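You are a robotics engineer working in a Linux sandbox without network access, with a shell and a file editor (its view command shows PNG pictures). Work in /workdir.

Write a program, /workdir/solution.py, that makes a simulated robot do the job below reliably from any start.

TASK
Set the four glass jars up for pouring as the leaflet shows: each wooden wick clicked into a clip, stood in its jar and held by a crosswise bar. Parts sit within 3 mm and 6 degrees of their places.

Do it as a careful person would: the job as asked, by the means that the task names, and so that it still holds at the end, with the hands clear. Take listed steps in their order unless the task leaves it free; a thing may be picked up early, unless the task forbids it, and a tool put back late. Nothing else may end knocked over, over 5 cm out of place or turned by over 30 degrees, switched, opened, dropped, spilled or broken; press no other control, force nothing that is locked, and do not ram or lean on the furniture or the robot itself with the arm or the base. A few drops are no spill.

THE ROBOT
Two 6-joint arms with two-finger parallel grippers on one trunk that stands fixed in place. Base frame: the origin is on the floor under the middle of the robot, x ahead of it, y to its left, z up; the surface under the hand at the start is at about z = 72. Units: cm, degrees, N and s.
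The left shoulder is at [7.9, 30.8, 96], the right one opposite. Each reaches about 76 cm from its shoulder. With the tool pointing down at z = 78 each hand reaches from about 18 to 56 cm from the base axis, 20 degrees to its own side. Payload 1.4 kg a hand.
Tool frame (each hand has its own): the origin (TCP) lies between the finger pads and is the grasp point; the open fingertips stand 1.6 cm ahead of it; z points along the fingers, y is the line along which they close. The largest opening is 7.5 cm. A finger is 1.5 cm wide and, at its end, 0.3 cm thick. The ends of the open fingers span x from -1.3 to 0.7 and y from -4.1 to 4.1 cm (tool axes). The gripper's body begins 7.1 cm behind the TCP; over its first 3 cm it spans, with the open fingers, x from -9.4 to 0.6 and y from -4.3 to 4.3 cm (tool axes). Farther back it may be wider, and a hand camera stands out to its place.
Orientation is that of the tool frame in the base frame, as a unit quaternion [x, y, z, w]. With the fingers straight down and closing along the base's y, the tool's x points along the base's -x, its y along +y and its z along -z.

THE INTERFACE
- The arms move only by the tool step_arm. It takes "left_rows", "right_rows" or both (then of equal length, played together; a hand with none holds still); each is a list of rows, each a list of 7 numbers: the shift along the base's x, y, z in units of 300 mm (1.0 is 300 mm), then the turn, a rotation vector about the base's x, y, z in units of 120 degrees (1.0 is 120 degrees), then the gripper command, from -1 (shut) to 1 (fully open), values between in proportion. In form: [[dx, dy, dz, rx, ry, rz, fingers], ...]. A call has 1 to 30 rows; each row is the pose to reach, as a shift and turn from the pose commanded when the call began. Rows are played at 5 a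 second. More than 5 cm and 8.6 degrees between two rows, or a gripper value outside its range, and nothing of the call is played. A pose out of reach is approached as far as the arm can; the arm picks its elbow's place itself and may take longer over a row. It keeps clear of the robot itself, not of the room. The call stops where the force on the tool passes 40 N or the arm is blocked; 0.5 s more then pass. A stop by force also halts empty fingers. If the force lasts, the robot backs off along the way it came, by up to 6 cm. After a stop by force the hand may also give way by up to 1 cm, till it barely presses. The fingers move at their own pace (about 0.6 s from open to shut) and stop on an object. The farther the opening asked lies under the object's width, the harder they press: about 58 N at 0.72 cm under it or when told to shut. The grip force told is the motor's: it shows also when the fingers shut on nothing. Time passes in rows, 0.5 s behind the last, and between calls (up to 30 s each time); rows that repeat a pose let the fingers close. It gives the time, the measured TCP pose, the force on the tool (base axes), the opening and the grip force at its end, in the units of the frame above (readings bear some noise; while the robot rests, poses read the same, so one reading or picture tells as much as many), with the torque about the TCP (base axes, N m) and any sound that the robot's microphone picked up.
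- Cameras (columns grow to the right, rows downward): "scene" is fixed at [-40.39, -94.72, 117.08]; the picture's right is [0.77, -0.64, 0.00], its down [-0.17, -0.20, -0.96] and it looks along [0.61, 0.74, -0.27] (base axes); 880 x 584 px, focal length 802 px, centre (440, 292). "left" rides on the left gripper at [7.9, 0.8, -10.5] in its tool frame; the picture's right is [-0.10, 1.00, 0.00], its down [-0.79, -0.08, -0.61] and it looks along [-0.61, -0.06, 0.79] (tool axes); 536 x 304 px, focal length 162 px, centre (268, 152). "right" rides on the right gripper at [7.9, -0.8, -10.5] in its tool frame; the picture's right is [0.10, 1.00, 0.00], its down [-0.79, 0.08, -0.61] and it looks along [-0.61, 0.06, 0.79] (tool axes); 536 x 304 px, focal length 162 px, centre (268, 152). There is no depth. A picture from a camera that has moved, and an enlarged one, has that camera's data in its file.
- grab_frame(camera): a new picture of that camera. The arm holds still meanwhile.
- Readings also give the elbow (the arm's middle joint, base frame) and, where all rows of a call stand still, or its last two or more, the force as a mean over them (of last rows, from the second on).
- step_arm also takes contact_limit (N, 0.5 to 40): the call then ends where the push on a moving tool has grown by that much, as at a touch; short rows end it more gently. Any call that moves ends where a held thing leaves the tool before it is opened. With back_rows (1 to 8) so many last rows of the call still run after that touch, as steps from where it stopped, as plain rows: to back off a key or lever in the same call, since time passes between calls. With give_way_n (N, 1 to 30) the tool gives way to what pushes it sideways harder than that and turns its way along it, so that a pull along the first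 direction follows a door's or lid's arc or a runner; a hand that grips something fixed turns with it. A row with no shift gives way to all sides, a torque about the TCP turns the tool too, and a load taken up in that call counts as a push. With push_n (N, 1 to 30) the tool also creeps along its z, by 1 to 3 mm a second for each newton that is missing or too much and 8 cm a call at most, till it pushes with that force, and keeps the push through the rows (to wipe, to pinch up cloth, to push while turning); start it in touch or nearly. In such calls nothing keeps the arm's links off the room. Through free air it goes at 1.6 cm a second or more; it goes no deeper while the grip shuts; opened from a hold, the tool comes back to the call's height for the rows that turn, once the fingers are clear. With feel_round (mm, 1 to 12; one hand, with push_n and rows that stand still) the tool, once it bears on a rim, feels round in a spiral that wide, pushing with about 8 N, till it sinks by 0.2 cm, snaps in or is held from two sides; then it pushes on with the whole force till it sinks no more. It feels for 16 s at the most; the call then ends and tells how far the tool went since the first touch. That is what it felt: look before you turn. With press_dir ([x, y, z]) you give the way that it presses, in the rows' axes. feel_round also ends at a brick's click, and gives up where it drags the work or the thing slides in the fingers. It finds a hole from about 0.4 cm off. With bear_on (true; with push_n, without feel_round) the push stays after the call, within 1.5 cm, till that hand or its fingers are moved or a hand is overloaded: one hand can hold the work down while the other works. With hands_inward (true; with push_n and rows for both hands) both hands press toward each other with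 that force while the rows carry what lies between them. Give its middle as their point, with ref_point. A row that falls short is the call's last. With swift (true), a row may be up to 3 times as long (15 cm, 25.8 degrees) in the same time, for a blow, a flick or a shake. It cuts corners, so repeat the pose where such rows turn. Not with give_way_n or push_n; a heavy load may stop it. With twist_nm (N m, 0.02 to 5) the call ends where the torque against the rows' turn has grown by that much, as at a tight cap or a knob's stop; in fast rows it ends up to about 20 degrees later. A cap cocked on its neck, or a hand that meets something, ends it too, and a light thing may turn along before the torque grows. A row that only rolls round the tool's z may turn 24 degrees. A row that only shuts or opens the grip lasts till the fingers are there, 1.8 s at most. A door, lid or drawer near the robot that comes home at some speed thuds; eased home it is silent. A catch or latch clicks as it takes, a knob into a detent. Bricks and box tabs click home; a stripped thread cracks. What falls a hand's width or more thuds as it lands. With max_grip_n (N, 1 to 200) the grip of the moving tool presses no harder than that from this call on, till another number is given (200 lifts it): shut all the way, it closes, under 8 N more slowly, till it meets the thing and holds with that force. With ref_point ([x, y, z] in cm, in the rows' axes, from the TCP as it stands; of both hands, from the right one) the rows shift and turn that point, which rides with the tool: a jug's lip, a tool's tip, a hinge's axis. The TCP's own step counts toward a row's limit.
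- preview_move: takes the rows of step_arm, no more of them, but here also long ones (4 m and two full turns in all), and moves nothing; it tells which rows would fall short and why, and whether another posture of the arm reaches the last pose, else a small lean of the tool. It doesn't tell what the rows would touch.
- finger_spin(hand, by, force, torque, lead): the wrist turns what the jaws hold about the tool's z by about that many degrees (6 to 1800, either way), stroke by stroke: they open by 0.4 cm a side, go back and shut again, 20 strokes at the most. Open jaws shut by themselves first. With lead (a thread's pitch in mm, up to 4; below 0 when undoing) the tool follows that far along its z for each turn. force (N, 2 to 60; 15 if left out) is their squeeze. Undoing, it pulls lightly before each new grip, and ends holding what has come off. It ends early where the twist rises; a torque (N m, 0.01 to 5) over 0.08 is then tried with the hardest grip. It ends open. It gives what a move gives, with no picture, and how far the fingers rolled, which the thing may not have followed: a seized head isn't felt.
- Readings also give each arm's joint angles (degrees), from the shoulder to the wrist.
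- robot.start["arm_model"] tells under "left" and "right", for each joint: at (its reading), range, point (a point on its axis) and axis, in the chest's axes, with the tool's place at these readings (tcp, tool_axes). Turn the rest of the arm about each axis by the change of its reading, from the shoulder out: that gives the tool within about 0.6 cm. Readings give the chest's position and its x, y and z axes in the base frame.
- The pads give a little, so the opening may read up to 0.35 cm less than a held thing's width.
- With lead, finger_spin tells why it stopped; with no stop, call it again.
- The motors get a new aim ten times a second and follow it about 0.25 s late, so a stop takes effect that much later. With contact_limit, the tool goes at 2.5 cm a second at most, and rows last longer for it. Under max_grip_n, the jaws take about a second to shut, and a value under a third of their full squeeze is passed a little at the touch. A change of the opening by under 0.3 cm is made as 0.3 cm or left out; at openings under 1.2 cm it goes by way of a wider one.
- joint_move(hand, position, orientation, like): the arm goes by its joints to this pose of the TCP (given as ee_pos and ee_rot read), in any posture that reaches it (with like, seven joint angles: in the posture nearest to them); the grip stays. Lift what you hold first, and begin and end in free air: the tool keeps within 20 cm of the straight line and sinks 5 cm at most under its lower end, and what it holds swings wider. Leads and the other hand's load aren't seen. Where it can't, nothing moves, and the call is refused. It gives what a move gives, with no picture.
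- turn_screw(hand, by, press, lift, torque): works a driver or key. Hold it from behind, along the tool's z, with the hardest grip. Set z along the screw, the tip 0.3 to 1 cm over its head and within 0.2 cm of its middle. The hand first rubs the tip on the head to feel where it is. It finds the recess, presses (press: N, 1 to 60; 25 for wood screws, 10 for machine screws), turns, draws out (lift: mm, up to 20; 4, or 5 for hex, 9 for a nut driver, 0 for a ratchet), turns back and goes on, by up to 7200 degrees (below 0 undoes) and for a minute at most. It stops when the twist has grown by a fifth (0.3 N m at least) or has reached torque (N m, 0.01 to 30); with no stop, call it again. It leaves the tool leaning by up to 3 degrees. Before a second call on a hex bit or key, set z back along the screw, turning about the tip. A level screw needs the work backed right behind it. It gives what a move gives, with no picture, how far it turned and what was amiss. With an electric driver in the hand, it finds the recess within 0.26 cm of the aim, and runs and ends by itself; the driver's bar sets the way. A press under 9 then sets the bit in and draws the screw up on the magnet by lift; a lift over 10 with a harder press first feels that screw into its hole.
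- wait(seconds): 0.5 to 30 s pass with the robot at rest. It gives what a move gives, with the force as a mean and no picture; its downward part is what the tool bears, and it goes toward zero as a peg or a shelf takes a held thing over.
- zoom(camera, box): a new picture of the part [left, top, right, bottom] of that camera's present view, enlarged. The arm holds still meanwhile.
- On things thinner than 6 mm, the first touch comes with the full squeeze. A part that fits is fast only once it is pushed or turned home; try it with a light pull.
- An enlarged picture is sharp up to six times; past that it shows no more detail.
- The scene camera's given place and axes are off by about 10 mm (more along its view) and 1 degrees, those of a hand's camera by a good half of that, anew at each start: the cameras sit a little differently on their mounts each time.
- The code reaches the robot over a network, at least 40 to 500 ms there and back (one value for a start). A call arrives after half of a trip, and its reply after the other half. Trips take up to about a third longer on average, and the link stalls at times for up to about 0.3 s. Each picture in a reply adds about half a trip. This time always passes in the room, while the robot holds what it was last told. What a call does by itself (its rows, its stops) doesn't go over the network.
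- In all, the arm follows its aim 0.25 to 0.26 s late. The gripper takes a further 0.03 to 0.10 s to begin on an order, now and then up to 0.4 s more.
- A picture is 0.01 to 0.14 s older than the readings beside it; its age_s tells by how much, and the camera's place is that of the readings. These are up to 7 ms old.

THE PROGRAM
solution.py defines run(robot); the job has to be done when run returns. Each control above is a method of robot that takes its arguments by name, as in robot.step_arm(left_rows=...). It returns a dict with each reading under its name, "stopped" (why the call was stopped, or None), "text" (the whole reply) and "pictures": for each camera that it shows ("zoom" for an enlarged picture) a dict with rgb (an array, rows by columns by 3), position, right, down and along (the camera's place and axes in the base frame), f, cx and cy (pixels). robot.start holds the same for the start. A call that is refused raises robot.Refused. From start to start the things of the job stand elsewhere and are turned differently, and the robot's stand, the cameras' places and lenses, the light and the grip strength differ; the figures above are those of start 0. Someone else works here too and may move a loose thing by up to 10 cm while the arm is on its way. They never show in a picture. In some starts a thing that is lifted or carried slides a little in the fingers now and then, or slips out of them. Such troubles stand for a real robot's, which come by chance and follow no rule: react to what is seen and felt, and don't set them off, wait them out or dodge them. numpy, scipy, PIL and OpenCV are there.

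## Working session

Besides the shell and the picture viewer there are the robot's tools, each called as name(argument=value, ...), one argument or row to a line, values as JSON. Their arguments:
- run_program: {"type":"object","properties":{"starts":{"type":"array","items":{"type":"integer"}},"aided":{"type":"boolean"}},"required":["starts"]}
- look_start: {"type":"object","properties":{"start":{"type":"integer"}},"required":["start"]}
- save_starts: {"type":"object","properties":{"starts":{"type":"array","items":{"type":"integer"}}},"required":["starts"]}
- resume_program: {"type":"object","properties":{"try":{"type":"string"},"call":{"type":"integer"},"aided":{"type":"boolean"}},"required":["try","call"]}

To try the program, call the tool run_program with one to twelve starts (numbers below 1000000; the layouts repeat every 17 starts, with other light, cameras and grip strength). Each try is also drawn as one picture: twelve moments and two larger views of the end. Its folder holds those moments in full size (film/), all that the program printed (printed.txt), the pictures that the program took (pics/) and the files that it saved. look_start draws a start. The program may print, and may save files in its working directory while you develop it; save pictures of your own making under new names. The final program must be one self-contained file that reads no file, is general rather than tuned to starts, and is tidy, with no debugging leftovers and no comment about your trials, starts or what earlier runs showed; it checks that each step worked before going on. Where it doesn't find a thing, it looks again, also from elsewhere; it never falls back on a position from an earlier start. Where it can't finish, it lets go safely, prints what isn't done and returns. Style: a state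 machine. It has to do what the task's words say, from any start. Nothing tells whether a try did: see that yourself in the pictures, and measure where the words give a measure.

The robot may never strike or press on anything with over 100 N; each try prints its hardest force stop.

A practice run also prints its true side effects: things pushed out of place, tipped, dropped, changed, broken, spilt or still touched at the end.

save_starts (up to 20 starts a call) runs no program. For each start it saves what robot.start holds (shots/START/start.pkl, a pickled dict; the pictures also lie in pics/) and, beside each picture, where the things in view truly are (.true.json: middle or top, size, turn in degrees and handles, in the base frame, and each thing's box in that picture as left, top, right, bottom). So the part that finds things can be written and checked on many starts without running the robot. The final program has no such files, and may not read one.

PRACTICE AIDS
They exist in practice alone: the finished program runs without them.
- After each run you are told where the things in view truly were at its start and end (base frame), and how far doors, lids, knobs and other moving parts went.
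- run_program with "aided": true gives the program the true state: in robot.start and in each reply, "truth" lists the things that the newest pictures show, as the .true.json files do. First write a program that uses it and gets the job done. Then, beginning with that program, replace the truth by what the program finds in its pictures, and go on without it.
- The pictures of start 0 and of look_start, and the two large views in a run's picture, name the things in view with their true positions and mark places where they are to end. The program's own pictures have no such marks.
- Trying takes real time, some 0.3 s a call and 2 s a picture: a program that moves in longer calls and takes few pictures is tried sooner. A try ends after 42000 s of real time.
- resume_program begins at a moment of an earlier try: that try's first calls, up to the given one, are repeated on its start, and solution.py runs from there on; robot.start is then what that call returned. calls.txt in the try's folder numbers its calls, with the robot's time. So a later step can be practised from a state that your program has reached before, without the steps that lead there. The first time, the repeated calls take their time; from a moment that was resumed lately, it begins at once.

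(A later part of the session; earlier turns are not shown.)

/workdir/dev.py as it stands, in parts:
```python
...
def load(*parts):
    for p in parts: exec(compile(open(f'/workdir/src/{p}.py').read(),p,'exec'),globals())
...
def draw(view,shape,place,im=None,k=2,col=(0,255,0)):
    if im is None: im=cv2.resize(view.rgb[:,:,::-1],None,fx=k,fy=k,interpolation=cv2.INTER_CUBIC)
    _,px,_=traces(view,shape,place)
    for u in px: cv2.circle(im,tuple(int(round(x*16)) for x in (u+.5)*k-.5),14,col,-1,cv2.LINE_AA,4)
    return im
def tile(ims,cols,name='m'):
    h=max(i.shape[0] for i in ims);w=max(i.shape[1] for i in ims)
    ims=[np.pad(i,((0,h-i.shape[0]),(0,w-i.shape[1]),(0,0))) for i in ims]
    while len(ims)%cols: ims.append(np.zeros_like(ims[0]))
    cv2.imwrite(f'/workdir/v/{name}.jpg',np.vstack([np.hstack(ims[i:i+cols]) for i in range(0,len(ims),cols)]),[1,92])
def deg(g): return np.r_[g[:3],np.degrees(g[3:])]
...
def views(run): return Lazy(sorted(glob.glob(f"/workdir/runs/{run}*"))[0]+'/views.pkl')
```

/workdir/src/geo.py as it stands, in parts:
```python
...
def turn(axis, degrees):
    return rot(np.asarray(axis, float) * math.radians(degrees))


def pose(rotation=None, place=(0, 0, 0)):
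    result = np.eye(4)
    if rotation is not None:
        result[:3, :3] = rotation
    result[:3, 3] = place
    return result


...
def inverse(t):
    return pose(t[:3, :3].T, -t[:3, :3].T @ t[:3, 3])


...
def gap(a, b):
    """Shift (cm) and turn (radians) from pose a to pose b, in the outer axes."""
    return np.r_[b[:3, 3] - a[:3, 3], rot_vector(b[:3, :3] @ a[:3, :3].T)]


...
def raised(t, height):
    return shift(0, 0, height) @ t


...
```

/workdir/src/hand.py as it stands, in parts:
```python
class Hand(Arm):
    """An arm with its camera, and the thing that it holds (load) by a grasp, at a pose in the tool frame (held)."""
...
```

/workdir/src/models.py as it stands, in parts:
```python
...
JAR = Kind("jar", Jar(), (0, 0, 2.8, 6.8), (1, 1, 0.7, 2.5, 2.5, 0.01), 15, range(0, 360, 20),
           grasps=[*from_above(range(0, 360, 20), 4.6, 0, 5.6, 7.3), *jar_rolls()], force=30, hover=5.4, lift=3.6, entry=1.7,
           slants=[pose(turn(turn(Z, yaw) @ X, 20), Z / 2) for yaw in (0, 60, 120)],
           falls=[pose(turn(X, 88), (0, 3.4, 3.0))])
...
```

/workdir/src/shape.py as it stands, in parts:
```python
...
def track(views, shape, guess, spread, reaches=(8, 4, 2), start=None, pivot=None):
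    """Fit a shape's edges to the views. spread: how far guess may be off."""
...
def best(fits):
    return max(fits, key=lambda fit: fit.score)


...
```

```bash
cd /workdir && cat src/geo.py src/view.py && cat -n src/shape.py
```

```text
import math
from collections import Counter
from contextlib import suppress
from dataclasses import dataclass, field, replace

import cv2
import numpy as np
from scipy import linalg, ndimage
from scipy.spatial import ConvexHull
from scipy.spatial.transform import Rotation

X, Y, Z = np.eye(3)


def unit(v):
    v = np.asarray(v, float)
    return v / max(np.linalg.norm(v), 1e-12)


def rot(vector):
    """Rotation matrix of a rotation vector (radians)."""
    return cv2.Rodrigues(np.asarray(vector, float))[0]


def rot_vector(matrix):
    return Rotation.from_matrix(matrix).as_rotvec()


def turn(axis, degrees):
    return rot(np.asarray(axis, float) * math.radians(degrees))


def pose(rotation=None, place=(0, 0, 0)):
    result = np.eye(4)
    if rotation is not None:
        result[:3, :3] = rotation
    result[:3, 3] = place
    return result


def shift(x, y, z):
    return pose(None, (x, y, z))


def inverse(t):
    return pose(t[:3, :3].T, -t[:3, :3].T @ t[:3, 3])


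def apply(t, points):
    return np.asarray(points, float) @ t[:3, :3].T + t[:3, 3]


def gap(a, b):
    """Shift (cm) and turn (radians) from pose a to pose b, in the outer axes."""
    return np.r_[b[:3, 3] - a[:3, 3], rot_vector(b[:3, :3] @ a[:3, :3].T)]


def moved(t, step):
    return pose(rot(step[3:]) @ t[:3, :3], t[:3, 3] + step[:3])


def raised(t, height):
    return shift(0, 0, height) @ t


def tilt(t):
    """How far a pose's z axis leans from the vertical, in degrees."""
    return math.degrees(math.acos(np.clip(t[2, 2], -1, 1)))


def upright(x, y, z, yaw):
    return pose(turn(Z, yaw), (x, y, z))


def apart(a, b):
    """The level distance between two poses."""
    return float(np.linalg.norm(a[:2, 3] - b[:2, 3]))


def heading(t):
    return math.degrees(math.atan2(t[1, 0], t[0, 0]))


def between(a, b):
    """The pose on the floor that lies midway between two points and heads from the first to the second."""
    return upright(*(a + b)[:2] / 2, 0, math.degrees(math.atan2(b[1] - a[1], b[0] - a[0])))


def wrap(angle, period=360.0):
    return (angle + period / 2) % period - period / 2


DOWN = np.diag([-1.0, 1.0, -1.0])


def tool_axes(yaw=0.0, lean=0.0):
    """Fingers down, leaning outward by lean about their closing line, then turned by yaw."""
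    return turn(Z, yaw) @ turn(Y, -lean) @ DOWN


class Chain:
    """Kinematics of one arm, in the base frame; angles in radians."""
    USED = [0, 1, 3, 4, 5, 6]
    REST = np.radians([0, 45, 80, 50, 90, 0])

    def __init__(self, start, side):
        model = start["arm_model"][side]
        chest = pose(np.array(start["chest axes"], float).T, start["chest position"])
        self.home = np.radians(model["at"])[self.USED]
        self.limits = np.radians(model["range"])[self.USED]
        self.points = apply(chest, np.array(model["point"])[self.USED])
        self.axes = np.array([unit(chest[:3, :3] @ model["axis"][i]) for i in self.USED])
        axes = Rotation.from_matrix(np.array(model["tool_axes"]).T).as_matrix()
        self.tool = chest @ pose(axes, model["tcp"])
        self.tool[:3, :3] = Rotation.from_matrix(self.tool[:3, :3]).as_matrix()

    def state(self, q):
        """Tool pose, Jacobian and the joints' places at the angles q."""
        r, p = np.eye(3), np.zeros(3)
        axes, points = np.empty((6, 3)), np.empty((6, 3))
        for i in range(6):
            axes[i], points[i] = r @ self.axes[i], r @ self.points[i] + p
            r = r @ rot(self.axes[i] * (q[i] - self.home[i]))
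            p = points[i] - r @ self.points[i]
        tool = pose(r, p) @ self.tool
        return tool, np.vstack([np.cross(axes, tool[:3, 3] - points).T, axes.T]), points

    def forward(self, q):
        return self.state(q)[0]

    def solve(self, goal, q):
        """Joint angles near q for the goal pose, and what is left over (cm)."""
        q = np.array(q, float)
        weight = np.array([1, 1, 1, 20, 20, 20.0])
        for _ in range(40):
            tool, jacobian, _ = self.state(q)
            error = gap(tool, goal) * weight
            left = np.linalg.norm(error)
            if left < 1e-4:
                break
            j = jacobian * weight[:, None]
            step = np.linalg.solve(j.T @ j + np.eye(6) * min(left, 4.0), j.T @ error)
            step *= min(1.0, 0.4 / max(np.abs(step).max(), 1e-9))
            q = np.clip(q + step, self.limits[:, 0], self.limits[:, 1])
            if np.abs(step).max() < 1e-5:
                break
        return q, left


class View:
    """A picture with its camera, whose axes are right, down and along."""

    def __init__(self, picture, eye=None):
        self.rgb = np.asarray(picture["rgb"])
        axes = np.array([picture["right"], picture["down"], picture["along"]], float).T
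        self.told = pose(Rotation.from_matrix(axes).as_matrix(), picture["position"])
        self.eye = self.told if eye is None else eye
        self.f, self.centre = picture["f"], np.array([picture["cx"], picture["cy"]], float) - 0.5
        self.size = np.array(self.rgb.shape[1::-1])
        self.tone = np.log(self.rgb.astype(np.float32) + 24)
        self.hidden = np.zeros(self.rgb.shape[:2], np.uint8)
        self.blurs = {}

    def project(self, points):
        local = (np.asarray(points, float) - self.eye[:3, 3]) @ self.eye[:3, :3]
        return local[..., :2] / np.maximum(local[..., 2:], 1e-3) * self.f + self.centre

    def rays(self, pixels):
        flat = (np.asarray(pixels, float) - self.centre) / self.f
        return np.concatenate([flat, np.ones(flat.shape[:-1] + (1,))], -1) @ self.eye[:3, :3].T

    def on_level(self, pixels, height):
        rays = self.rays(pixels)
        return self.eye[:3, 3] + rays * (height - self.eye[2, 3]) / np.minimum(rays[..., 2:], -1e-3)

    def scale(self, point):
        """Pixels per centimetre at a point."""
        return self.f / np.maximum((np.asarray(point) - self.eye[:3, 3]) @ self.eye[:3, 2], 1.0)

    def shows(self, pixels, margin=3):
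        inside = np.all((pixels >= margin) & (pixels <= self.size - 1 - margin), -1)
        at = np.clip(pixels, 0, self.size - 1).round().astype(int)
        return inside & (self.hidden[at[..., 1], at[..., 0]] == 0)

    def hide(self, corners, margin=0.1):
        """Leave out what a convex body covers."""
        corners = corners[(corners - self.eye[:3, 3]) @ self.eye[:3, 2] > 0.5]
        if len(corners) > 2:
            hull = cv2.convexHull(np.clip(self.project(corners), -9999, 9999).round().astype(np.int32))
            cv2.fillConvexPoly(self.hidden, hull, 1)
            cv2.polylines(self.hidden, [hull], True, 1, 1 + 2 * round(margin * float(self.scale(corners.mean(0)))))

    def soft(self, blur):
        if blur not in self.blurs:
            self.blurs[blur] = cv2.GaussianBlur(self.tone, (0, 0), blur)
        return self.blurs[blur]

    def warmth(self, pixels):
        """How much redder than blue the picture is at these pixels."""
        return sample(self.soft(0.8), pixels) @ (1, 0, -1)


def sample(image, pixels):
    """The image's values at an array of pixels."""
    flat = np.asarray(pixels, np.float32).reshape(-1, 2)
    count = len(flat)
    flat = np.concatenate([flat, np.zeros((-count % 512, 2), np.float32)]).reshape(-1, 512, 2)
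    values = cv2.remap(image, flat, None, cv2.INTER_LINEAR, borderMode=cv2.BORDER_REPLICATE)
    return values.reshape((-1,) + image.shape[2:])[:count].reshape(np.shape(pixels)[:-1] + image.shape[2:])
     1	
     2	
     3	class Shape:
     4	    """Points along the edges of a thing, and the convex blocks that hide them."""
     5	
     6	    def __init__(self, step, cell=0.1, middle=(0, 0, 0)):
     7	        self.step, self.cell, self.middle = step, cell, np.array(middle, float)
     8	        self.blocks, self.corners = [], np.zeros((0, 3))
     9	        self.points, self.tangents = np.zeros((0, 3)), np.zeros((0, 3))
    10	
    11	    def add(self, points, tangents):
    12	        self.points = np.vstack([self.points, points])
    13	        self.tangents = np.vstack([self.tangents, np.broadcast_to(tangents, np.shape(points))])
    14	
    15	    def edge(self, a, b, step=None):
    16	        self.add(*segment(a, b, step or self.step))
    17	
    18	    def loop(self, corners, step=None):
    19	        for a, b in zip(corners, np.roll(corners, -1, 0)):
    20	            self.edge(a, b, step)
    21	
    22	    def block(self, corners):
    23	        self.blocks.append(np.unique(ConvexHull(corners).equations.round(6), axis=0))
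    24	        self.corners = np.vstack([self.corners, corners])
    25	
    26	    def clear(self, points, eye):
    27	        """Which points no block hides from the eye."""
    28	        seen = np.ones(len(points), bool)
    29	        way = eye - points
    30	        way /= np.linalg.norm(way, axis=1, keepdims=True)
    31	        for planes in self.blocks:
    32	            depth = points @ planes[:, :3].T + planes[:, 3] + 0.004
    33	            slope = way @ planes[:, :3].T
    34	            slope = np.where(np.abs(slope) < 1e-9, 1e-9, slope)
    35	            cross = -depth / slope
    36	            enter = np.where(slope < 0, cross, 0).max(1)
    37	            seen &= np.maximum(enter, 0) >= np.where(slope > 0, cross, 1e9).min(1)
    38	        return seen
    39	
    40	    def outline(self, eye):
    41	        seen = self.clear(self.points, eye)
    42	        return self.points[seen], self.tangents[seen]
    43	
    44	
    45	def segment(a, b, step):
    46	    a, b = np.asarray(a, float), np.asarray(b, float)
    47	    count = max(1, round(np.linalg.norm(b - a) / step))
    48	    return a + np.outer((np.arange(count) + 0.5) / count, b - a), np.tile(unit(b - a), (count, 1))
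    49	
    50	
    51	def circle(x, y, z, radius, count):
    52	    angles = (np.arange(count) + 0.5) * 2 * np.pi / count
    53	    c, s = np.cos(angles), np.sin(angles)
    54	    return np.c_[x + radius * c, y + radius * s, np.full(count, z)], np.c_[-s, c, 0 * c]
    55	
    56	
    57	def rectangle(x0, x1, y0, y1, z):
    58	    return np.array([(x0, y0, z), (x1, y0, z), (x1, y1, z), (x0, y1, z)], float)
    59	
    60	
    61	def cuboid(x0, x1, y0, y1, z0, z1):
    62	    return np.vstack([rectangle(x0, x1, y0, y1, z0), rectangle(x0, x1, y0, y1, z1)])
    63	
    64	
    65	def traces(view, shape, place):
    66	    """The edge points that a view shows of a thing: own points, pixels and normals."""
    67	    points, tangents = shape.outline(apply(inverse(place), view.eye[:3, 3]))
    68	    world = apply(place, points)
    69	    pixels = view.project(world)
    70	    along = view.project(apply(place, points + 0.01 * tangents)) - pixels
    71	    length = np.linalg.norm(along, axis=1)
    72	    keep = view.shows(pixels) & (length > 0.002 * view.scale(world))
    73	    along = along[keep] / length[keep, None]
    74	    return points[keep], pixels[keep], np.c_[-along[:, 1], along[:, 0]]
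    75	
    76	
    77	def edges_near(view, pixels, normals, reach, blur):
    78	    """For each pixel the steps in colour along its normal: offsets and strengths."""
    79	    offsets = np.arange(-math.ceil(reach) - 2, math.ceil(reach) + 2.5, 0.5)
    80	    along = np.c_[normals[:, 1], -normals[:, 0]]
    81	    spots = pixels[:, None] + offsets[None, :, None] * normals[:, None]
    82	    profile = sum(sample(view.soft(blur), spots + k * along[:, None]) for k in (-2, -1, 0, 1, 2)) / 5
    83	    slope = np.linalg.norm(profile[:, 2:] - profile[:, :-2], axis=2) * view.shows(spots[:, 1:-1], 1)
    84	    left, middle, right = slope[:, :-2], slope[:, 1:-1], slope[:, 2:]
    85	    peak = (middle > left) & (middle >= right) & (left > 0) & (right > 0)
    86	    fine = 0.25 * (left - right) / np.minimum(left - 2 * middle + right, -1e-9)
    87	    strength = np.where(peak, middle * blur, 0)
    88	    order = np.argsort(-strength, 1)[:, :4]
    89	    return np.take_along_axis(offsets[2:-2] + fine * peak, order, 1), np.take_along_axis(strength, order, 1)
    90	
    91	
    92	@dataclass
    93	class Fit:
    94	    """A thing's pose as fitted to pictures, and the share of its edges that were seen there."""
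    95	    place: np.ndarray
    96	    score: float = 0.0
    97	    count = 0  #D
    98	
    99	
   100	def stiffness(spread, place, pivot):
   101	    """The weights that hold a pose to within spread (3 in cm, 3 in degrees), which is told in the pivot's frame."""
   102	    change = np.eye(6)
   103	    change[:3, 3:] = np.cross(np.eye(3), pivot[:3, 3] - place[:3, 3]).T
   104	    change = np.kron(np.eye(2), pivot[:3, :3].T) @ change
   105	    change /= (np.asarray(spread, float) * np.r_[1, 1, 1, np.radians([1, 1, 1])])[:, None]
   106	    return change.T @ change
   107	
   108	
   109	def track(views, shape, guess, spread, reaches=(8, 4, 2), start=None, pivot=None):
   110	    """Fit a shape's edges to the views. spread: how far guess may be off."""
   111	    prior = stiffness(spread, guess, guess if pivot is None else pivot)
   112	    place = guess if start is None else start
   113	    for reach in reaches:
   114	        found = []
   115	        for view in views:
   116	            points, pixels, normals = traces(view, shape, place)
   117	            if len(points):
   118	                offsets, strengths = edges_near(view, pixels, normals, reach, 0.8 if reach < 6 else 1.2)
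   119	                found.append((view, points, pixels, normals, offsets, strengths / (strengths + 0.03)))
   120	        if sum(len(f[1]) for f in found) < 8:
   121	            return Fit(place)
   122	        for width in np.geomspace(reach * 0.6, max(reach * 0.25, 0.6), 5):
   123	            matrix, vector, votes = prior.copy(), prior @ gap(place, guess), []
   124	            for view, points, pixels, normals, offsets, strengths in found:
   125	                world = apply(place, points)
   126	                misses = offsets - np.sum((view.project(world) - pixels) * normals, 1)[:, None]
   127	                weights = strengths ** 2 * np.exp(-0.5 * (misses / width) ** 2)
   128	                nearest = weights.argmax(1)[:, None]
   129	                miss, weight = (np.take_along_axis(a, nearest, 1)[:, 0] for a in (misses, weights))
   130	                local = (world - view.eye[:3, 3]) @ view.eye[:3, :3]
   131	                pull = np.c_[normals, -np.sum(normals * local[:, :2], 1) / local[:, 2]] * view.f / local[:, 2:]
   132	                pull = pull @ view.eye[:3, :3].T
   133	                rows = np.c_[pull, np.cross(world - place[:3, 3], pull)]
   134	                trust = weight / (1.5 + width) ** 2
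   135	                matrix += rows.T @ (rows * trust[:, None])
   136	                vector += rows.T @ (trust * miss)
   137	                votes.append(np.max(strengths * np.exp(-0.5 * (misses / 0.9) ** 2), 1))
   138	            place = moved(place, np.linalg.solve(matrix, vector))
   139	    votes, normals = np.concatenate(votes), np.vstack([f[3] for f in found])
   140	    seen, every = normals.T @ (normals * votes[:, None]), normals.T @ normals
   141	    least = linalg.eigh(seen + 2 * votes.mean() * np.eye(2), every + 2 * np.eye(2))[0][0]
   142	    fit = Fit(place, (votes.mean() + least) / 2 * min(1.0, len(votes) / (0.2 * len(shape.points))))
   143	    fit.count, fit.scatter = len(votes), np.linalg.inv(matrix)  #D
   144	    return fit
   145	
   146	
   147	def balance(directions):
   148	    """Weights that add up to one and give the edges of either way an equal say."""
   149	    spread = directions.T @ directions + 0.02 * len(directions) * np.eye(2) + 1e-9
   150	    weights = np.sum(directions @ np.linalg.inv(spread) * directions, 1)
   151	    return weights / max(weights.sum(), 1e-9)
   152	
   153	
   154	def edge_field(view, xs, ys, height, cell):
   155	    """The directions (as doubled angles) of the picture's edges on a level grid."""
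   156	    grid = np.stack(np.broadcast_arrays(xs[None, :], ys[:, None], height), -1)
   157	    pixels = view.project(grid)
   158	    blur = float(np.clip(round(0.5 * cell * float(view.scale(grid.mean((0, 1)))), 1), 0.6, 4))
   159	    flat = sample(view.soft(blur), pixels)
   160	    gx, gy = (cv2.Sobel(flat, cv2.CV_32F, *order) / 8 for order in ((1, 0), (0, 1)))
   161	    power = np.sum(gx * gx + gy * gy, 2)
   162	    ways = np.dstack([np.sum(gx * gx - gy * gy, 2), np.sum(2 * gx * gy, 2)]) / (power + 0.04 ** 2)[..., None]
   163	    return cv2.GaussianBlur((ways * view.shows(pixels, 2)[..., None]).astype(np.float32), (0, 0), 0.7)
   164	
   165	
   166	def sweep(view, shape, guess, half, yaws, cell, count):
   167	    """Places within half of guess, turned by yaws, where the picture's edges match the shape's.
   168	
   169	    The shape is cut into level slices, and each is matched on its own plane.
   170	    """
   171	    eye, middle = view.eye[:3, 3], apply(guess, shape.middle)
   172	    places = [pose(turn(Z, yaw) @ guess[:3, :3], guess[:3, 3]) for yaw in yaws]
   173	    outlines = [shape.outline(apply(inverse(place), eye)) for place in places]
   174	    points = np.vstack([apply(place, outline[0]) for place, outline in zip(places, outlines)])
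   175	    tangents = np.vstack([outline[1] @ place[:3, :3].T for place, outline in zip(places, outlines)])
   176	    owners = np.repeat(np.arange(len(places)), [len(outline[0]) for outline in outlines])
   177	    weights = np.concatenate([balance(tangents[owners == k, :2]) for k in range(len(places))])
   178	    weights = 0.8 * weights + 0.2 / np.bincount(owners)[owners]
   179	    span = np.ceil(np.broadcast_to(half, 2) / cell).astype(int)
   180	    thickness = 2.5 * max(eye[2] - middle[2], 5) / span.max()
   181	    slices = ((points[:, 2].max() - points[:, 2]) / thickness).astype(int)
   182	    scores = np.zeros((len(places), 2 * span[1] + 1, 2 * span[0] + 1), np.float32)
   183	    for part in (slices == index for index in np.unique(slices)):
   184	        height = points[part, 2].mean()
   185	        a, b = (eye[:2] + e[:, :2] * (height - eye[2]) / np.minimum(e[:, 2:], -2)
   186	                for e in (points[part] - eye, points[part] + 0.01 * tangents[part] - eye))
   187	        angles = 2 * np.arctan2(*(b - a).T[::-1])
   188	        cells = np.round((a - middle[:2]) / cell).astype(int)
   189	        low, high = cells.min(0), cells.max(0)
   190	        kernels = np.zeros((len(places), *(high - low + 1)[::-1], 2), np.float32)
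   191	        np.add.at(kernels, (owners[part], *(cells - low).T[::-1]), -np.c_[np.cos(angles), np.sin(angles)] * weights[part, None])
   192	        xs, ys = (middle[i] + cell * np.arange(low[i] - span[i], high[i] + span[i] + 1) for i in (0, 1))
   193	        edges = edge_field(view, xs, ys, height, cell)
   194	        scores += np.array([cv2.matchTemplate(edges, kernel, cv2.TM_CCORR) for kernel in kernels])
   195	    peaks = np.argwhere(scores == ndimage.maximum_filter(scores, (3, 5, 5)))
   196	    peaks = peaks[np.argsort(-scores[tuple(peaks.T)])[:count]]
   197	    return [Fit(shift((i - span[0]) * cell, (j - span[1]) * cell, 0) @ places[k], scores[k, j, i]) for k, j, i in peaks]
   198	
   199	
   200	def candidates(view, shape, guess, spread, half, yaws=(0,), count=4, cell=None):
   201	    """Fits of a shape within half of guess."""
   202	    scale = float(view.scale(apply(guess, shape.middle)))
   203	    cell = cell or max(shape.cell, 1.2 / scale)
   204	    reach = float(np.clip(2.5 * cell * scale, 5, 12))
   205	    return [track([view], shape, rough.place, spread, (reach, 0.5 * reach + 1, 3, 2))
   206	            for rough in sweep(view, shape, guess, half, yaws, cell, count)]
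   207	
   208	
   209	def best(fits):
   210	    return max(fits, key=lambda fit: fit.score)
   211	
   212	
   213	def polish(view, shape, fit, guess, spread):
   214	    """A middling fit may have caught the wrong edges: try again from nearer, from farther and from beside it."""
   215	    if not 0.3 < fit.score < 0.7:
   216	        return fit
   217	    middle = apply(fit.place, shape.middle)
   218	    axes = turn(Z, math.degrees(gap(guess, fit.place)[5])) @ guess[:3, :3]
   219	    place, ray = pose(axes, middle - axes @ shape.middle), middle - view.eye[:3, 3]
   220	    steps = [ray * share for share in (-0.06, -0.03, 0.03, 0.06)]
   221	    steps += [axes @ way * length for way, length in ((X, -0.5), (X, 0.5), (X, -0.2), (X, 0.2), (Y, -0.25), (Y, 0.25))]
   222	    other = best([track([view], shape, pose(None, step) @ place, spread, (7, 4, 2)) for step in steps])
   223	    return other if other.score > fit.score + 0.03 else fit
   224	
   225	
   226	def locate(view, shape, guess, spread, half=0.0, yaws=(0,), count=4):
   227	    """The best fit of a shape at guess or within half of it."""
   228	    fits = [track([view], shape, guess, spread, (10, 6, 3, 2))]
   229	    fits += candidates(view, shape, guess, spread, half, yaws, count) if half else []
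   230	    return polish(view, shape, best(fits), guess, spread)
```

```bash
cd /workdir && cat plan_test.py dev.py src/dbg.py build.sh; cat jar_test.py | head -60
```

```text
import sys,time
from dev import *
from lay import layout
class Rb: pass
def world(st):
    l=layout(st); r=Rb(); r.start=pickle.load(open(f'shots/{st}/start.pkl','rb'))
    hands=[Hand(r,'left'),Hand(r,'right')]; sc=Scene()
    sc.kit=Thing(KIT,upright(*l['kit'],72,0)); j=l['jig']; sc.jig=Thing(JIG,upright(*j['centre'][:2],72,wrap(j['yaw']+90,180)-90))
    for t in l['jars']: sc.things.append(Thing(JAR,upright(*t['centre'][:2],72.4,0)))
    for y in Kit.SLOTS: sc.things.append(Thing(WICK,sc.kit.place@shift(0,y,MAT)))
    for k,n in ((CLIP,'clips'),(BAR,'bars')):
        for t in l[n]:
            p=upright(*t['centre'][:2],sc.ground(np.array(t['centre'])),t['yaw'])
            if t['tilt']>60: p=p@BAR.falls[0]
            elif t['tilt']>15: p=min((upright(*t['centre'][:2],72.4,t['yaw']+a)@s for s in k.slants for a in (0,180)),key=lambda p:sc.inset(apply(p,Z)))
            elif t['tilt']>3: p[2,3]=72.4
            if t['tilt']>3 and t['tilt']<=15 and k is BAR: p[2,3]=72.75
            sc.things.append(Thing(k,p))
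    return sc,hands
def lean(p): return round(tilt(p@pose(DOWN)))
if __name__=='__main__':
  for st in [int(a) for a in sys.argv[1:]] or range(17):
    sc,hands=world(st); P=Planner(sc,hands); out=[]; t0=time.time()
    for kind,order in ((JAR,(3,2,1,0)),(STALK,(0,1,2,3)),(BAR,(0,1,2,3))):
        for k in order:
            for rep in range(4):
                things=sc.loose(kind) or sc.loose(WICK)
                c,h,th,g=P.fetching(things,k)
                if h is None:
                    c,h,th,g=P.fetching(sc.loose(CLIP),k)
                    if h is None: out.append('FAIL'); break
                    sc.things.remove(th); c2,p=P.relaying(h,th,g,k); sc.things.append(th); th.place=p; out.append('TIDY%.1f/%.1f'%(c,c2)); continue
                s='%s%s%d:%.1f'%(h.side[0].upper(),th.kind.name[0],lean(th.place@g.tool),[x for x,y in P.grasps(h,th) if y is g][0])
                sc.things.remove(th)
                if th.kind is WICK:
                    c2,p,clip=P.clicking(h,th,g,sc.ready_clips()); sc.things.remove(clip); th.kind=STALK; s+='c%.1f'%c2
                c3,p=P.seating(h,th,g,k)
                c4,p4=(9,None) if c3<3.5 else P.relaying(h,th,g,k)
                sc.things.append(th)
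                if c3<c4+3: th.place=p; th.done=True; th.pocket=k; out.append(s+'>%.1f'%c3); break
                p=p4
                if p is None: out.append(s+' NOSPOT'); break
                if g.release is not None: s+='ROLL q%s'%np.degrees(h.solve(p@g.tool)[0]).round(); p=p@inverse(g.release)
                th.place=p; loc=inverse(sc.kit.place)@p; out.append(s+'~%.1f(%d,%d,%d)'%(c4,loc[0,3],loc[1,3],wrap(heading(loc),180)))
            else: out.append('LOOP')
        out.append('\n    ')
    print(st,'%.0fs'%(time.time()-t0),' '.join(out).rstrip())
import pickle,json,glob,os,sys
def load(*parts):
    for p in parts: exec(compile(open(f'/workdir/src/{p}.py').read(),p,'exec'),globals())
load('geo','arm','view','shape')
np.set_printoptions(precision=2,suppress=True,linewidth=200)
def pic(path):
    p=json.load(open(path+'.json')); p['rgb']=cv2.imread(path+'.png')[:,:,::-1].copy(); return p
def draw(view,shape,place,im=None,k=2,col=(0,255,0)):
    if im is None: im=cv2.resize(view.rgb[:,:,::-1],None,fx=k,fy=k,interpolation=cv2.INTER_CUBIC)
    _,px,_=traces(view,shape,place)
    for u in px: cv2.circle(im,tuple(int(round(x*16)) for x in (u+.5)*k-.5),14,col,-1,cv2.LINE_AA,4)
    return im
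def tile(ims,cols,name='m'):
    h=max(i.shape[0] for i in ims);w=max(i.shape[1] for i in ims)
    ims=[np.pad(i,((0,h-i.shape[0]),(0,w-i.shape[1]),(0,0))) for i in ims]
    while len(ims)%cols: ims.append(np.zeros_like(ims[0]))
    cv2.imwrite(f'/workdir/v/{name}.jpg',np.vstack([np.hstack(ims[i:i+cols]) for i in range(0,len(ims),cols)]),[1,92])
def deg(g): return np.r_[g[:3],np.degrees(g[3:])]
def shapefit(make,p0,items,spread=(2,2,2,5,5,5),rounds=5,reach=3,sp=None):
    """items: list of [views,place]; joint fit of shape parameters and places"""
    from scipy.optimize import least_squares
    p=np.array(p0,float)
    for it in range(rounds):
        sh=make(p); obs=[]
        for i,(views,pl) in enumerate(items):
            pl=items[i][1]=track(views,sh,pl,spread,(reach,2)).place
            for v in views:
                pts,px,n=traces(v,sh,pl)
                idx=np.array([np.abs(sh.points-q).sum(1).argmin() for q in pts])
                off,st=edges_near(v,px,n,reach,0.8)
                w=(st/(st+.03))**2*np.exp(-.5*(off/(reach*.5))**2); b=w.argmax(1); a=np.arange(len(b))
                obs.append((i,v,idx,px+n*off[a,b][:,None],n,np.sqrt(w[a,b])))
        def res(x):
            s=make(x[:len(p)]).points
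            if len(s)!=len(sh.points): raise Exception('count')
            return np.concatenate([np.sum((v.project(apply(moved(items[i][1],x[len(p)+6*i:][:6]),s[idx]))-u)*n,1)*w for i,v,idx,u,n,w in obs]+[(x[:len(p)]-p0)*(sp if sp is not None else 3)]+[x[len(p):]*.5])
        o=least_squares(res,np.r_[p,np.zeros(6*len(items))],loss='soft_l1',f_scale=.4,max_nfev=8)
        p=o.x[:len(p)]
        for i in range(len(items)): items[i][1]=moved(items[i][1],o.x[len(p)+6*i:][:6])
    print('rms',np.std(o.fun).round(2),'p',np.round(p,3).tolist())
    return p
load('models','hand','scene','sight')
def note(*a): pass
def show(*a,**k): pass
def unpack(d):
    v=View(dict(rgb=d['rgb'],right=X,down=Y,along=Z,position=(0,0,0),f=d['f'],cx=d['centre'][0]+.5,cy=d['centre'][1]+.5)); v.eye=d['eye'].copy(); v.hidden=d['hidden'].copy(); return v
def bgr(v,mask=True,k=1):
    im=v.rgb[:,:,::-1].copy()
    if mask: cv2.drawContours(im,cv2.findContours(v.hidden,cv2.RETR_LIST,cv2.CHAIN_APPROX_NONE)[0],-1,(255,0,255),1)
    return im if k==1 else cv2.resize(im,None,fx=k,fy=k,interpolation=cv2.INTER_CUBIC)
class Lazy(dict):
        s.path=path
        with open(path,'rb') as f:
            while True:
                at=f.tell()
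                try: n=pickle.load(f)[0]
                except EOFError: break
                dict.__setitem__(s,n,at)
    def __getitem__(s,n):
        with open(s.path,'rb') as f:
            f.seek(dict.__getitem__(s,n)); n,name,d,items=pickle.load(f)
        d['rgb']=cv2.imdecode(d['rgb'],1); d['hidden']=cv2.imdecode(d['hidden'],0); return unpack(d),name,items
def views(run): return Lazy(sorted(glob.glob(f"/workdir/runs/{run}*"))[0]+'/views.pkl')

import pickle
np.set_printoptions(precision=2,suppress=True,linewidth=200)
class DBG:
    n=0; calls=0; robot=None; f=None; clock=0
def deg(g): return np.r_[g[:3],np.degrees(g[3:])]
def pz(t): return np.r_[t[:3,3],np.degrees(np.cross(Z,t[:3,2])[:2]),heading(t)]
def note(*a):
    if DBG.f is None: DBG.f=open('dbg.txt','w')
    print('[%d c%d]'%(DBG.n,DBG.calls),*[round(float(x),2) if isinstance(x,(float,np.floating)) else x for x in a],file=DBG.f,flush=True)
def pack(view): return dict(rgb=view.rgb,eye=view.eye,f=view.f,centre=view.centre,hidden=view.hidden,told=view.told)
def show(name,view,*items,keep=True):
    DBG.n+=1; im=view.rgb[:,:,::-1].copy()
    for (shape,place),col in zip(items,[(0,255,0),(255,255,0),(0,255,255),(255,0,255)]*9):
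        for u in traces(view,shape,place)[1]: cv2.circle(im,tuple(int(round(x*16)) for x in u),8,col,-1,cv2.LINE_AA,4)
    cv2.putText(im,'%d %s'%(DBG.n,name),(4,298),0,0.5,(0,255,255),1)
    cv2.imwrite('d%03d.jpg'%DBG.n,im,[1,90])
    if keep:
        d=pack(view); d['rgb']=cv2.imencode('.png',view.rgb)[1]; d['hidden']=cv2.imencode('.png',view.hidden)[1]
        with open('views.pkl','ab') as f: pickle.dump((DBG.n,name,d,[(type(s).__name__,p) for s,p in items]),f)
class Spy:
    def __init__(s,robot): s.r=robot; s.start=robot.start; s.Refused=robot.Refused; s.calls=0; s.truth=robot.start.get('truth')
    def __getattr__(s,name):
        def call(**k):
            o=getattr(s.r,name)(**k); s.calls+=1; DBG.clock=o.get('clock',DBG.clock); DBG.calls=s.calls
            if o.get('truth'): s.truth=o['truth']
            odd=[l[:200] for l in o['text'].split('\n') if l.strip() and not l.startswith(('clock','left_','right_','chest','left joints','right joints'))]
            if o['stopped'] or (odd and name not in ('zoom','grab_frame')) or [l for l in odd if 'sound' in l or 'hear' in l]: note('REPLY',name,o['stopped'],odd,[k for k in o if not k.startswith(('clock','left_','right_','chest','text','stopped','pictures','truth'))])
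            return o
        return call
#!/bin/bash
# ./build.sh [extra parts]  : debug build;   ./build.sh final : stripped build
cd /workdir; P="geo arm view shape models hand scene sight job"
if [ "$1" = final ]; then for p in $P; do grep -v '#D$' src/$p.py; done > solution.py
else for p in $P dbg "$@"; do cat src/$p.py; done > solution.py; fi
python3 -m py_compile solution.py
from dev import *
import time
class Sc(Scene):
    def floor(s,k,p): return TABLE
    def pocket_at(s,p): return None
sc=Sc(); sc.jig=Thing(JIG,upright(0,-100,72,0)); sc.kit=Thing(KIT,upright(0,-200,72,0)); S=Sight(sc)
def shots(V,n,centre):
    parts = [(centre + (x, y, 0), (7, 10)) for x in (-6, 6) for y in (-9, 9)] + [(centre, (14, 20))]
    return [(V[n+i][0],m,h) for i,(m,h) in enumerate(parts)]
import re
ims=[]
for run in sys.argv[1:]:
    V=views(run)
    for l in open(glob.glob(f'runs/{run}*')[0]+'/dbg.txt'):
        m=re.match(r'\[(\d+) c\d+\] survey centre \[(.*)\]',l)
        if not m: continue
        n=int(m[1]); c=np.array([float(x) for x in m[2].split()])
        if c[1]<10 or len(ims)>11: continue
        sh=shots(V,n-4,c); im=bgr(sh[4][0],False)
        for rest,col in ((np.eye(4),(0,255,0)),(JAR.falls[0],(255,255,0))):
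            t=time.time(); fits=S.spot(sh,JAR,rest)
            print(run,n,'%.1fs'%(time.time()-t),[(round(float(f.score),2),Thing(JAR,f.place).middle.round(1).tolist(),round(tilt(f.place)),round(math.degrees(math.atan2(f.place[1,2],f.place[0,2])))) for f in fits])
            for f in fits: draw(sh[4][0],JAR.shape,f.place,im,1,col)
        ims.append(im)
tile(ims,3)
```

```bash
cd /workdir && for k in "jar" "bar" "clip " "clipped wick" "wick"; do echo "== $k"; grep -h "\] load $k" runs/0{23,24,28,30}_*/dbg.txt | sed -E "s/.*load (clipped wick|jar|bar|clip|wick) ([0-9.]+).*/\2/" | python3 -c "
import sys,numpy as np
a=np.array([float(x) for x in sys.stdin])
print(len(a),np.percentile(a,[0,1,5,10,25,50,75,100]).round(2) if len(a) else '', (a<.45).sum(), (a<.55).sum())"; done; grep -n "\] load" runs/030_start47/dbg.txt | head -50
```

```text
== jar
309 [0.3  0.33 0.4  0.65 0.73 0.78 0.81 0.88] 18 18
== bar
373 [0.47 0.6  0.65 0.67 0.71 0.74 0.77 0.86] 0 1
== clip 
129 [0.59 0.59 0.66 0.76 0.8  0.82 0.83 0.85] 0 0
== clipped wick
643 [0.54 0.59 0.63 0.66 0.68 0.71 0.74 0.83] 0 1
== wick
376 [0.11 0.34 0.49 0.54 0.61 0.69 0.75 0.84] 7 43
69:[23 c38] load jar 0.74 94 [ 0.04  0.03 -0.    0.2  -0.2  -0.  ] in hand [ 0.14  0.05  0.29 -0.25  0.41  0.13] width 5.52
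75:[25 c41] load jar 0.79 95 [ 0.01 -0.   -0.   -0.07  0.02  0.  ] in hand [ 0.14  0.05  0.3  -0.18  0.38  0.1 ] width 5.52
91:[30 c54] load jar 0.85 39 [-0.02  0.02  0.01  0.18  0.03 -0.  ] in hand [ 0.16  0.05  0.28 -0.3   0.51  0.16] width 5.52
122:[43 c75] load jar 0.77 95 [-0.01  0.01  0.02 -0.08 -0.11 -0.  ] in hand [ 0.38  0.01  0.35  0.08  1.13 -0.02] width 5.45
128:[45 c78] load jar 0.77 96 [-0.    0.   -0.02  0.12  0.09  0.  ] in hand [ 0.39  0.01  0.37 -0.01  1.26  0.01] width 5.45
138:[49 c86] load jar 0.82 39 [-0.03  0.02  0.01  0.05  0.06 -0.  ] in hand [ 0.42  0.02  0.34 -0.04  1.32  0.02] width 5.45
168:[62 c107] load jar 0.34 91 [-0.4  -0.27  0.21 -0.64  1.16  0.  ] in hand [ 0.29  0.05 -0.31 -0.24  2.    0.08] width 5.45
174:[64 c110] load jar 0.37 90 [-0.44  0.07  0.35 -0.36 -0.91 -0.05] in hand [ 0.25 -0.01 -0.4   0.13 -0.27 -0.05] width 5.45
205:[70 c135] load jar 0.37 110 [-0.   -0.13 -2.57 -1.33 -1.13 -0.06] in hand [ 0.85 -0.15  2.43  0.93 -0.74 -0.33] width 5.45
208:[71 c136] load jar 0.35 108 [-0.14 -0.11 -2.6  -1.17 -0.17 -0.04] in hand [ 0.99 -0.17  2.41  1.02  0.22 -0.37] width 5.45
214:[73 c139] load jar 0.39 105 [-0.24  0.1  -1.98  0.48  1.46 -0.  ] in hand [ 0.86  0.05  1.8  -0.06  2.23  0.01] width 5.45
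233:[78 c155] load jar 0.34 99 [-0.28 -0.03 -0.75 -0.19  0.97 -0.01] in hand [ 0.44 -0.09  0.63  0.41  1.58 -0.16] width 5.45
238:[79 c158] load jar 0.34 94 [-0.94  0.23  0.02  1.96  8.08 -0.03] in hand [ 0.78 -0.03 -0.35  0.22  9.01 -0.1 ] width 5.45
241:[80 c159] load jar 0.34 107 [-0.09  0.   -2.5  -0.36 -0.82 -0.  ] in hand [ 0.98 -0.01  2.3   0.12 -0.19 -0.05] width 5.45
248:[82 c162] load jar 0.3 93 [ 0.21 -0.08 -0.06  0.01 -0.55  0.01] in hand [-0.27  0.07  0.18 -0.35  0.29  0.12] width 5.45
253:[85 c167] load jar 0.33 92 [ 0.15  0.11  0.13  0.48 -0.71  0.03] in hand [-0.17  0.18 -0.06 -0.79  0.48  0.26] width 5.45
260:[88 c172] load jar 0.34 88 [ 0.1  -0.12  0.03  0.54  0.84 -0.01] in hand [ 0.02  0.   -0.46  0.13  1.69 -0.04] width 5.45
293:[101 c196] load jar 0.79 92 [-0.02  0.02 -0.01  0.21  0.11 -0.01] in hand [ 0.13  0.02  0.25 -0.22  0.98  0.08] width 5.52
299:[103 c199] load jar 0.75 91 [-0.02 -0.    0.01 -0.11  0.11  0.  ] in hand [ 0.14  0.02  0.24 -0.1   1.06  0.04] width 5.52
310:[107 c208] load jar 0.81 37 [-0.02  0.01  0.01  0.07 -0.1  -0.  ] in hand [ 0.16  0.02  0.23 -0.18  0.98  0.07] width 5.52
368:[131 c251] load jar 0.6 144 [-0.53  0.01 -0.48 -2.76 -3.12  3.03] in hand [ 0.35 -0.34  1.43  0.25 -4.08 -3.13] width 5.59
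376:[134 c255] load jar 0.65 142 [ 0.06  0.03 -0.03  0.16 -0.34  0.02] in hand [ 0.33 -0.35  1.5   0.23 -4.45 -3.17] width 5.59
383:[139 c262] load jar 0.32 147 [-0.33  0.17  0.06  1.19  2.99 -1.08] in hand [ 0.39 -0.04  1.3  -0.   -2.48 -0.41] width 5.47
388:[140 c265] load jar 0.34 146 [-0.38  0.15  0.09  1.12  2.92 -1.02] in hand [ 0.41 -0.03  1.24 -0.04 -2.53 -0.51] width 5.47
391:[141 c266] load jar 0.33 147 [-0.36  0.14  0.08  1.11  2.73 -0.97] in hand [ 0.41 -0.05  1.26 -0.03 -2.68 -0.63] width 5.47
399:[144 c270] load jar 0.4 147 [-0.39 -0.07  0.08 -0.61  2.87 -1.16] in hand [ 0.4  -0.01  1.29 -0.07 -2.86 -0.46] width 5.47
406:[149 c277] load jar 0.4 143 [-0.28  0.01  0.49  0.19  2.81 -1.46] in hand [-0.02 -0.06  1.17  0.16 -3.71 -0.09] width 5.47
415:[154 c284] load jar 0.37 147 [-0.66 -0.34  0.73 -0.45  3.45 -1.52] in hand [-0.28  0.04  1.97 -0.06 -2.87  0.28] width 5.47
449:[167 c310] load jar 0.64 140 [-0.05  0.04 -0.03 -0.19  0.1  -0.51] in hand [ 0.07  0.06  0.09 -0.01  0.58  0.51] width 5.47
457:[170 c314] load jar 0.66 139 [ 0.01  0.02 -0.01  0.1  -0.02 -0.01] in hand [ 0.06  0.06  0.11 -0.01  0.48  0.53] width 5.47
468:[177 c324] load jar 0.68 139 [-0.01 -0.02  0.03 -0.33  0.17 -0.03] in hand [ 0.05  0.06  0.08 -0.01  0.85  0.58] width 5.47
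473:[178 c327] load jar 0.65 139 [ 0.   -0.01  0.01 -0.1  -0.02  0.03] in hand [ 0.04  0.06  0.07 -0.01  0.93  0.52] width 5.47
476:[179 c328] load jar 0.66 139 [ 0.    0.    0.    0.    0.01 -0.01] in hand [ 0.04  0.06  0.07 -0.01  0.93  0.53] width 5.47
484:[182 c332] load jar 0.63 139 [ 0.01  0.   -0.02  0.03 -0.09 -0.01] in hand [ 0.05  0.06  0.09 -0.01  0.84  0.55] width 5.47
491:[187 c339] load jar 0.59 139 [-0.06 -0.01 -0.   -0.06  0.2   0.01] in hand [ 0.08  0.06  0.03 -0.01  1.04  0.52] width 5.47
496:[188 c342] load jar 0.66 139 [ 0.    0.    0.01  0.01  0.14 -0.02] in hand [ 0.07  0.07  0.03 -0.01  1.18  0.56] width 5.47
499:[189 c343] load jar 0.65 141 [-0.    0.    0.    0.04  0.02 -0.02] in hand [ 0.06  0.07  0.03 -0.01  1.2   0.6 ] width 5.47
505:[190 c346] load jar 0.65 140 [ 0.    0.   -0.01  0.01 -0.09  0.01] in hand [ 0.07  0.07  0.03 -0.01  1.11  0.59] width 5.47
508:[191 c347] load jar 0.65 140 [ 0.   -0.    0.01 -0.02  0.06  0.01] in hand [ 0.07  0.07  0.03 -0.01  1.18  0.58] width 5.47
514:[192 c350] load jar 0.63 140 [ 0.01 -0.    0.01 -0.    0.08 -0.01] in hand [ 0.05  0.07  0.03 -0.01  1.25  0.59] width 5.47
517:[193 c351] load jar 0.65 140 [-0.01 -0.   -0.01 -0.   -0.06  0.01] in hand [ 0.06  0.06  0.03 -0.01  1.19  0.58] width 5.47
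523:[194 c354] load jar 0.63 140 [ 0.01  0.01  0.01 -0.01  0.14 -0.01] in hand [ 0.04  0.07  0.03 -0.01  1.33  0.6 ] width 5.47
526:[195 c355] load jar 0.64 141 [-0.   -0.   -0.    0.01  0.03 -0.01] in hand [ 0.05  0.06  0.03 -0.01  1.36  0.61] width 5.47
532:[196 c358] load jar 0.64 140 [-0.    0.   -0.01  0.   -0.04  0.01] in hand [ 0.05  0.07  0.03 -0.01  1.32  0.6 ] width 5.47
535:[197 c359] load jar 0.64 139 [-0.    0.   -0.    0.02 -0.05 -0.01] in hand [ 0.06  0.07  0.03 -0.01  1.26  0.62] width 5.47
541:[198 c362] load jar 0.67 139 [ 0.    0.    0.   -0.01  0.06  0.  ] in hand [ 0.05  0.07  0.03 -0.01  1.32  0.62] width 5.47
544:[199 c363] load jar 0.66 139 [ 0.   -0.   -0.   -0.   -0.01  0.  ] in hand [ 0.05  0.07  0.03 -0.01  1.31  0.61] width 5.47
550:[200 c366] load jar 0.62 139 [ 0.02 -0.01  0.   -0.05 -0.03  0.04] in hand [ 0.04  0.06  0.04 -0.01  1.29  0.55] width 5.47
553:[201 c367] load jar 0.61 139 [ 0.    0.   -0.   -0.    0.01 -0.  ] in hand [ 0.04  0.06  0.04 -0.01  1.3   0.55] width 5.47
559:[202 c370] load jar 0.65 141 [-0.01  0.   -0.    0.   -0.   -0.  ] in hand [ 0.05  0.06  0.04 -0.01  1.3   0.55] width 5.47
```

```bash
cd /workdir && cat > t_load.py <<'EOF'
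from dev import *
import time,re
V=views('030_start47'); ims=[]
st=pickle.load(open('shots/13/start.pkl','rb'))
class Rb: start=st
H=Hand(Rb,'left')
for n in (62,64,70,71,79,85,139,144,149,154):
    view,name,items=V[n]; place=items[0][1]
    tool=view.eye@inverse(H.mount)
    spread=(0.4,0.15,0.4,1.5,3,1.5); shape=JAR.shape
    t=time.time()
    pivots=[tool@pose(turn(Y,a))@inverse(tool) for a in range(-64,65,8)]
    guesses=[p@raised(place,-d) for p in pivots for d in (-2,-1,0,1,2,3,4)]
    rough=sorted(((track([view],shape,g,spread,(10,),None,tool),g) for g in guesses),key=lambda x:-x[0].score)[:6]
    fits=[track([view],shape,f.place,spread,(10,6,3,2),None,tool) for f,g in rough]
    f=best(fits)
    print(n,'%.1fs'%(time.time()-t),[round(float(x.score),2) for x in fits],deg(gap(inverse(tool)@place,inverse(tool)@f.place)))
    ims.append(draw(view,shape,f.place,k=1))
tile(ims,3)
EOF
python3 t_load.py
```

```text
62 0.4s [0.75, 0.46, 0.38, 0.42, 0.4, 0.35] [ 1.08  0.04  2.81 -0.06 -1.06 -0.04]
64 0.4s [0.43, 0.46, 0.44, 0.5, 0.43, 0.44] [ 2.87  0.04  1.38 -1.51 30.6   1.  ]
70 0.5s [0.47, 0.44, 0.34, 0.4, 0.4, 0.38] [ 4.58  0.02 -5.   -0.39 64.41  0.71]
71 0.5s [0.41, 0.38, 0.38, 0.38, 0.39, 0.36] [ 3.45  0.03 -4.96 -0.34 63.01  0.63]
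79 0.4s [0.42, 0.46, 0.43, 0.41, 0.39, 0.37] [ -6.46   0.06   1.92   0.2  -59.73  -0.14]
85 0.4s [0.37, 0.41, 0.37, 0.32, 0.32, 0.33] [ -2.38   0.04  -2.94  -0.17 -39.68  -0.1 ]
139 0.5s [0.73, 0.72, 0.44, 0.47, 0.29, 0.3] [-0.3   0.13 -2.4   0.13 22.34  1.15]
144 0.5s [0.62, 0.44, 0.35, 0.39, 0.39, 0.33] [-0.31  0.1  -2.38  0.23 22.51  1.07]
149 0.5s [0.4, 0.36, 0.43, 0.44, 0.42, 0.33] [-0.58  0.2  -2.53  0.32 29.85  2.  ]
154 0.5s [0.42, 0.3, 0.35, 0.34, 0.35, 0.31] [ 0.14 -0.03 -2.23  0.48 21.19  0.38]
```

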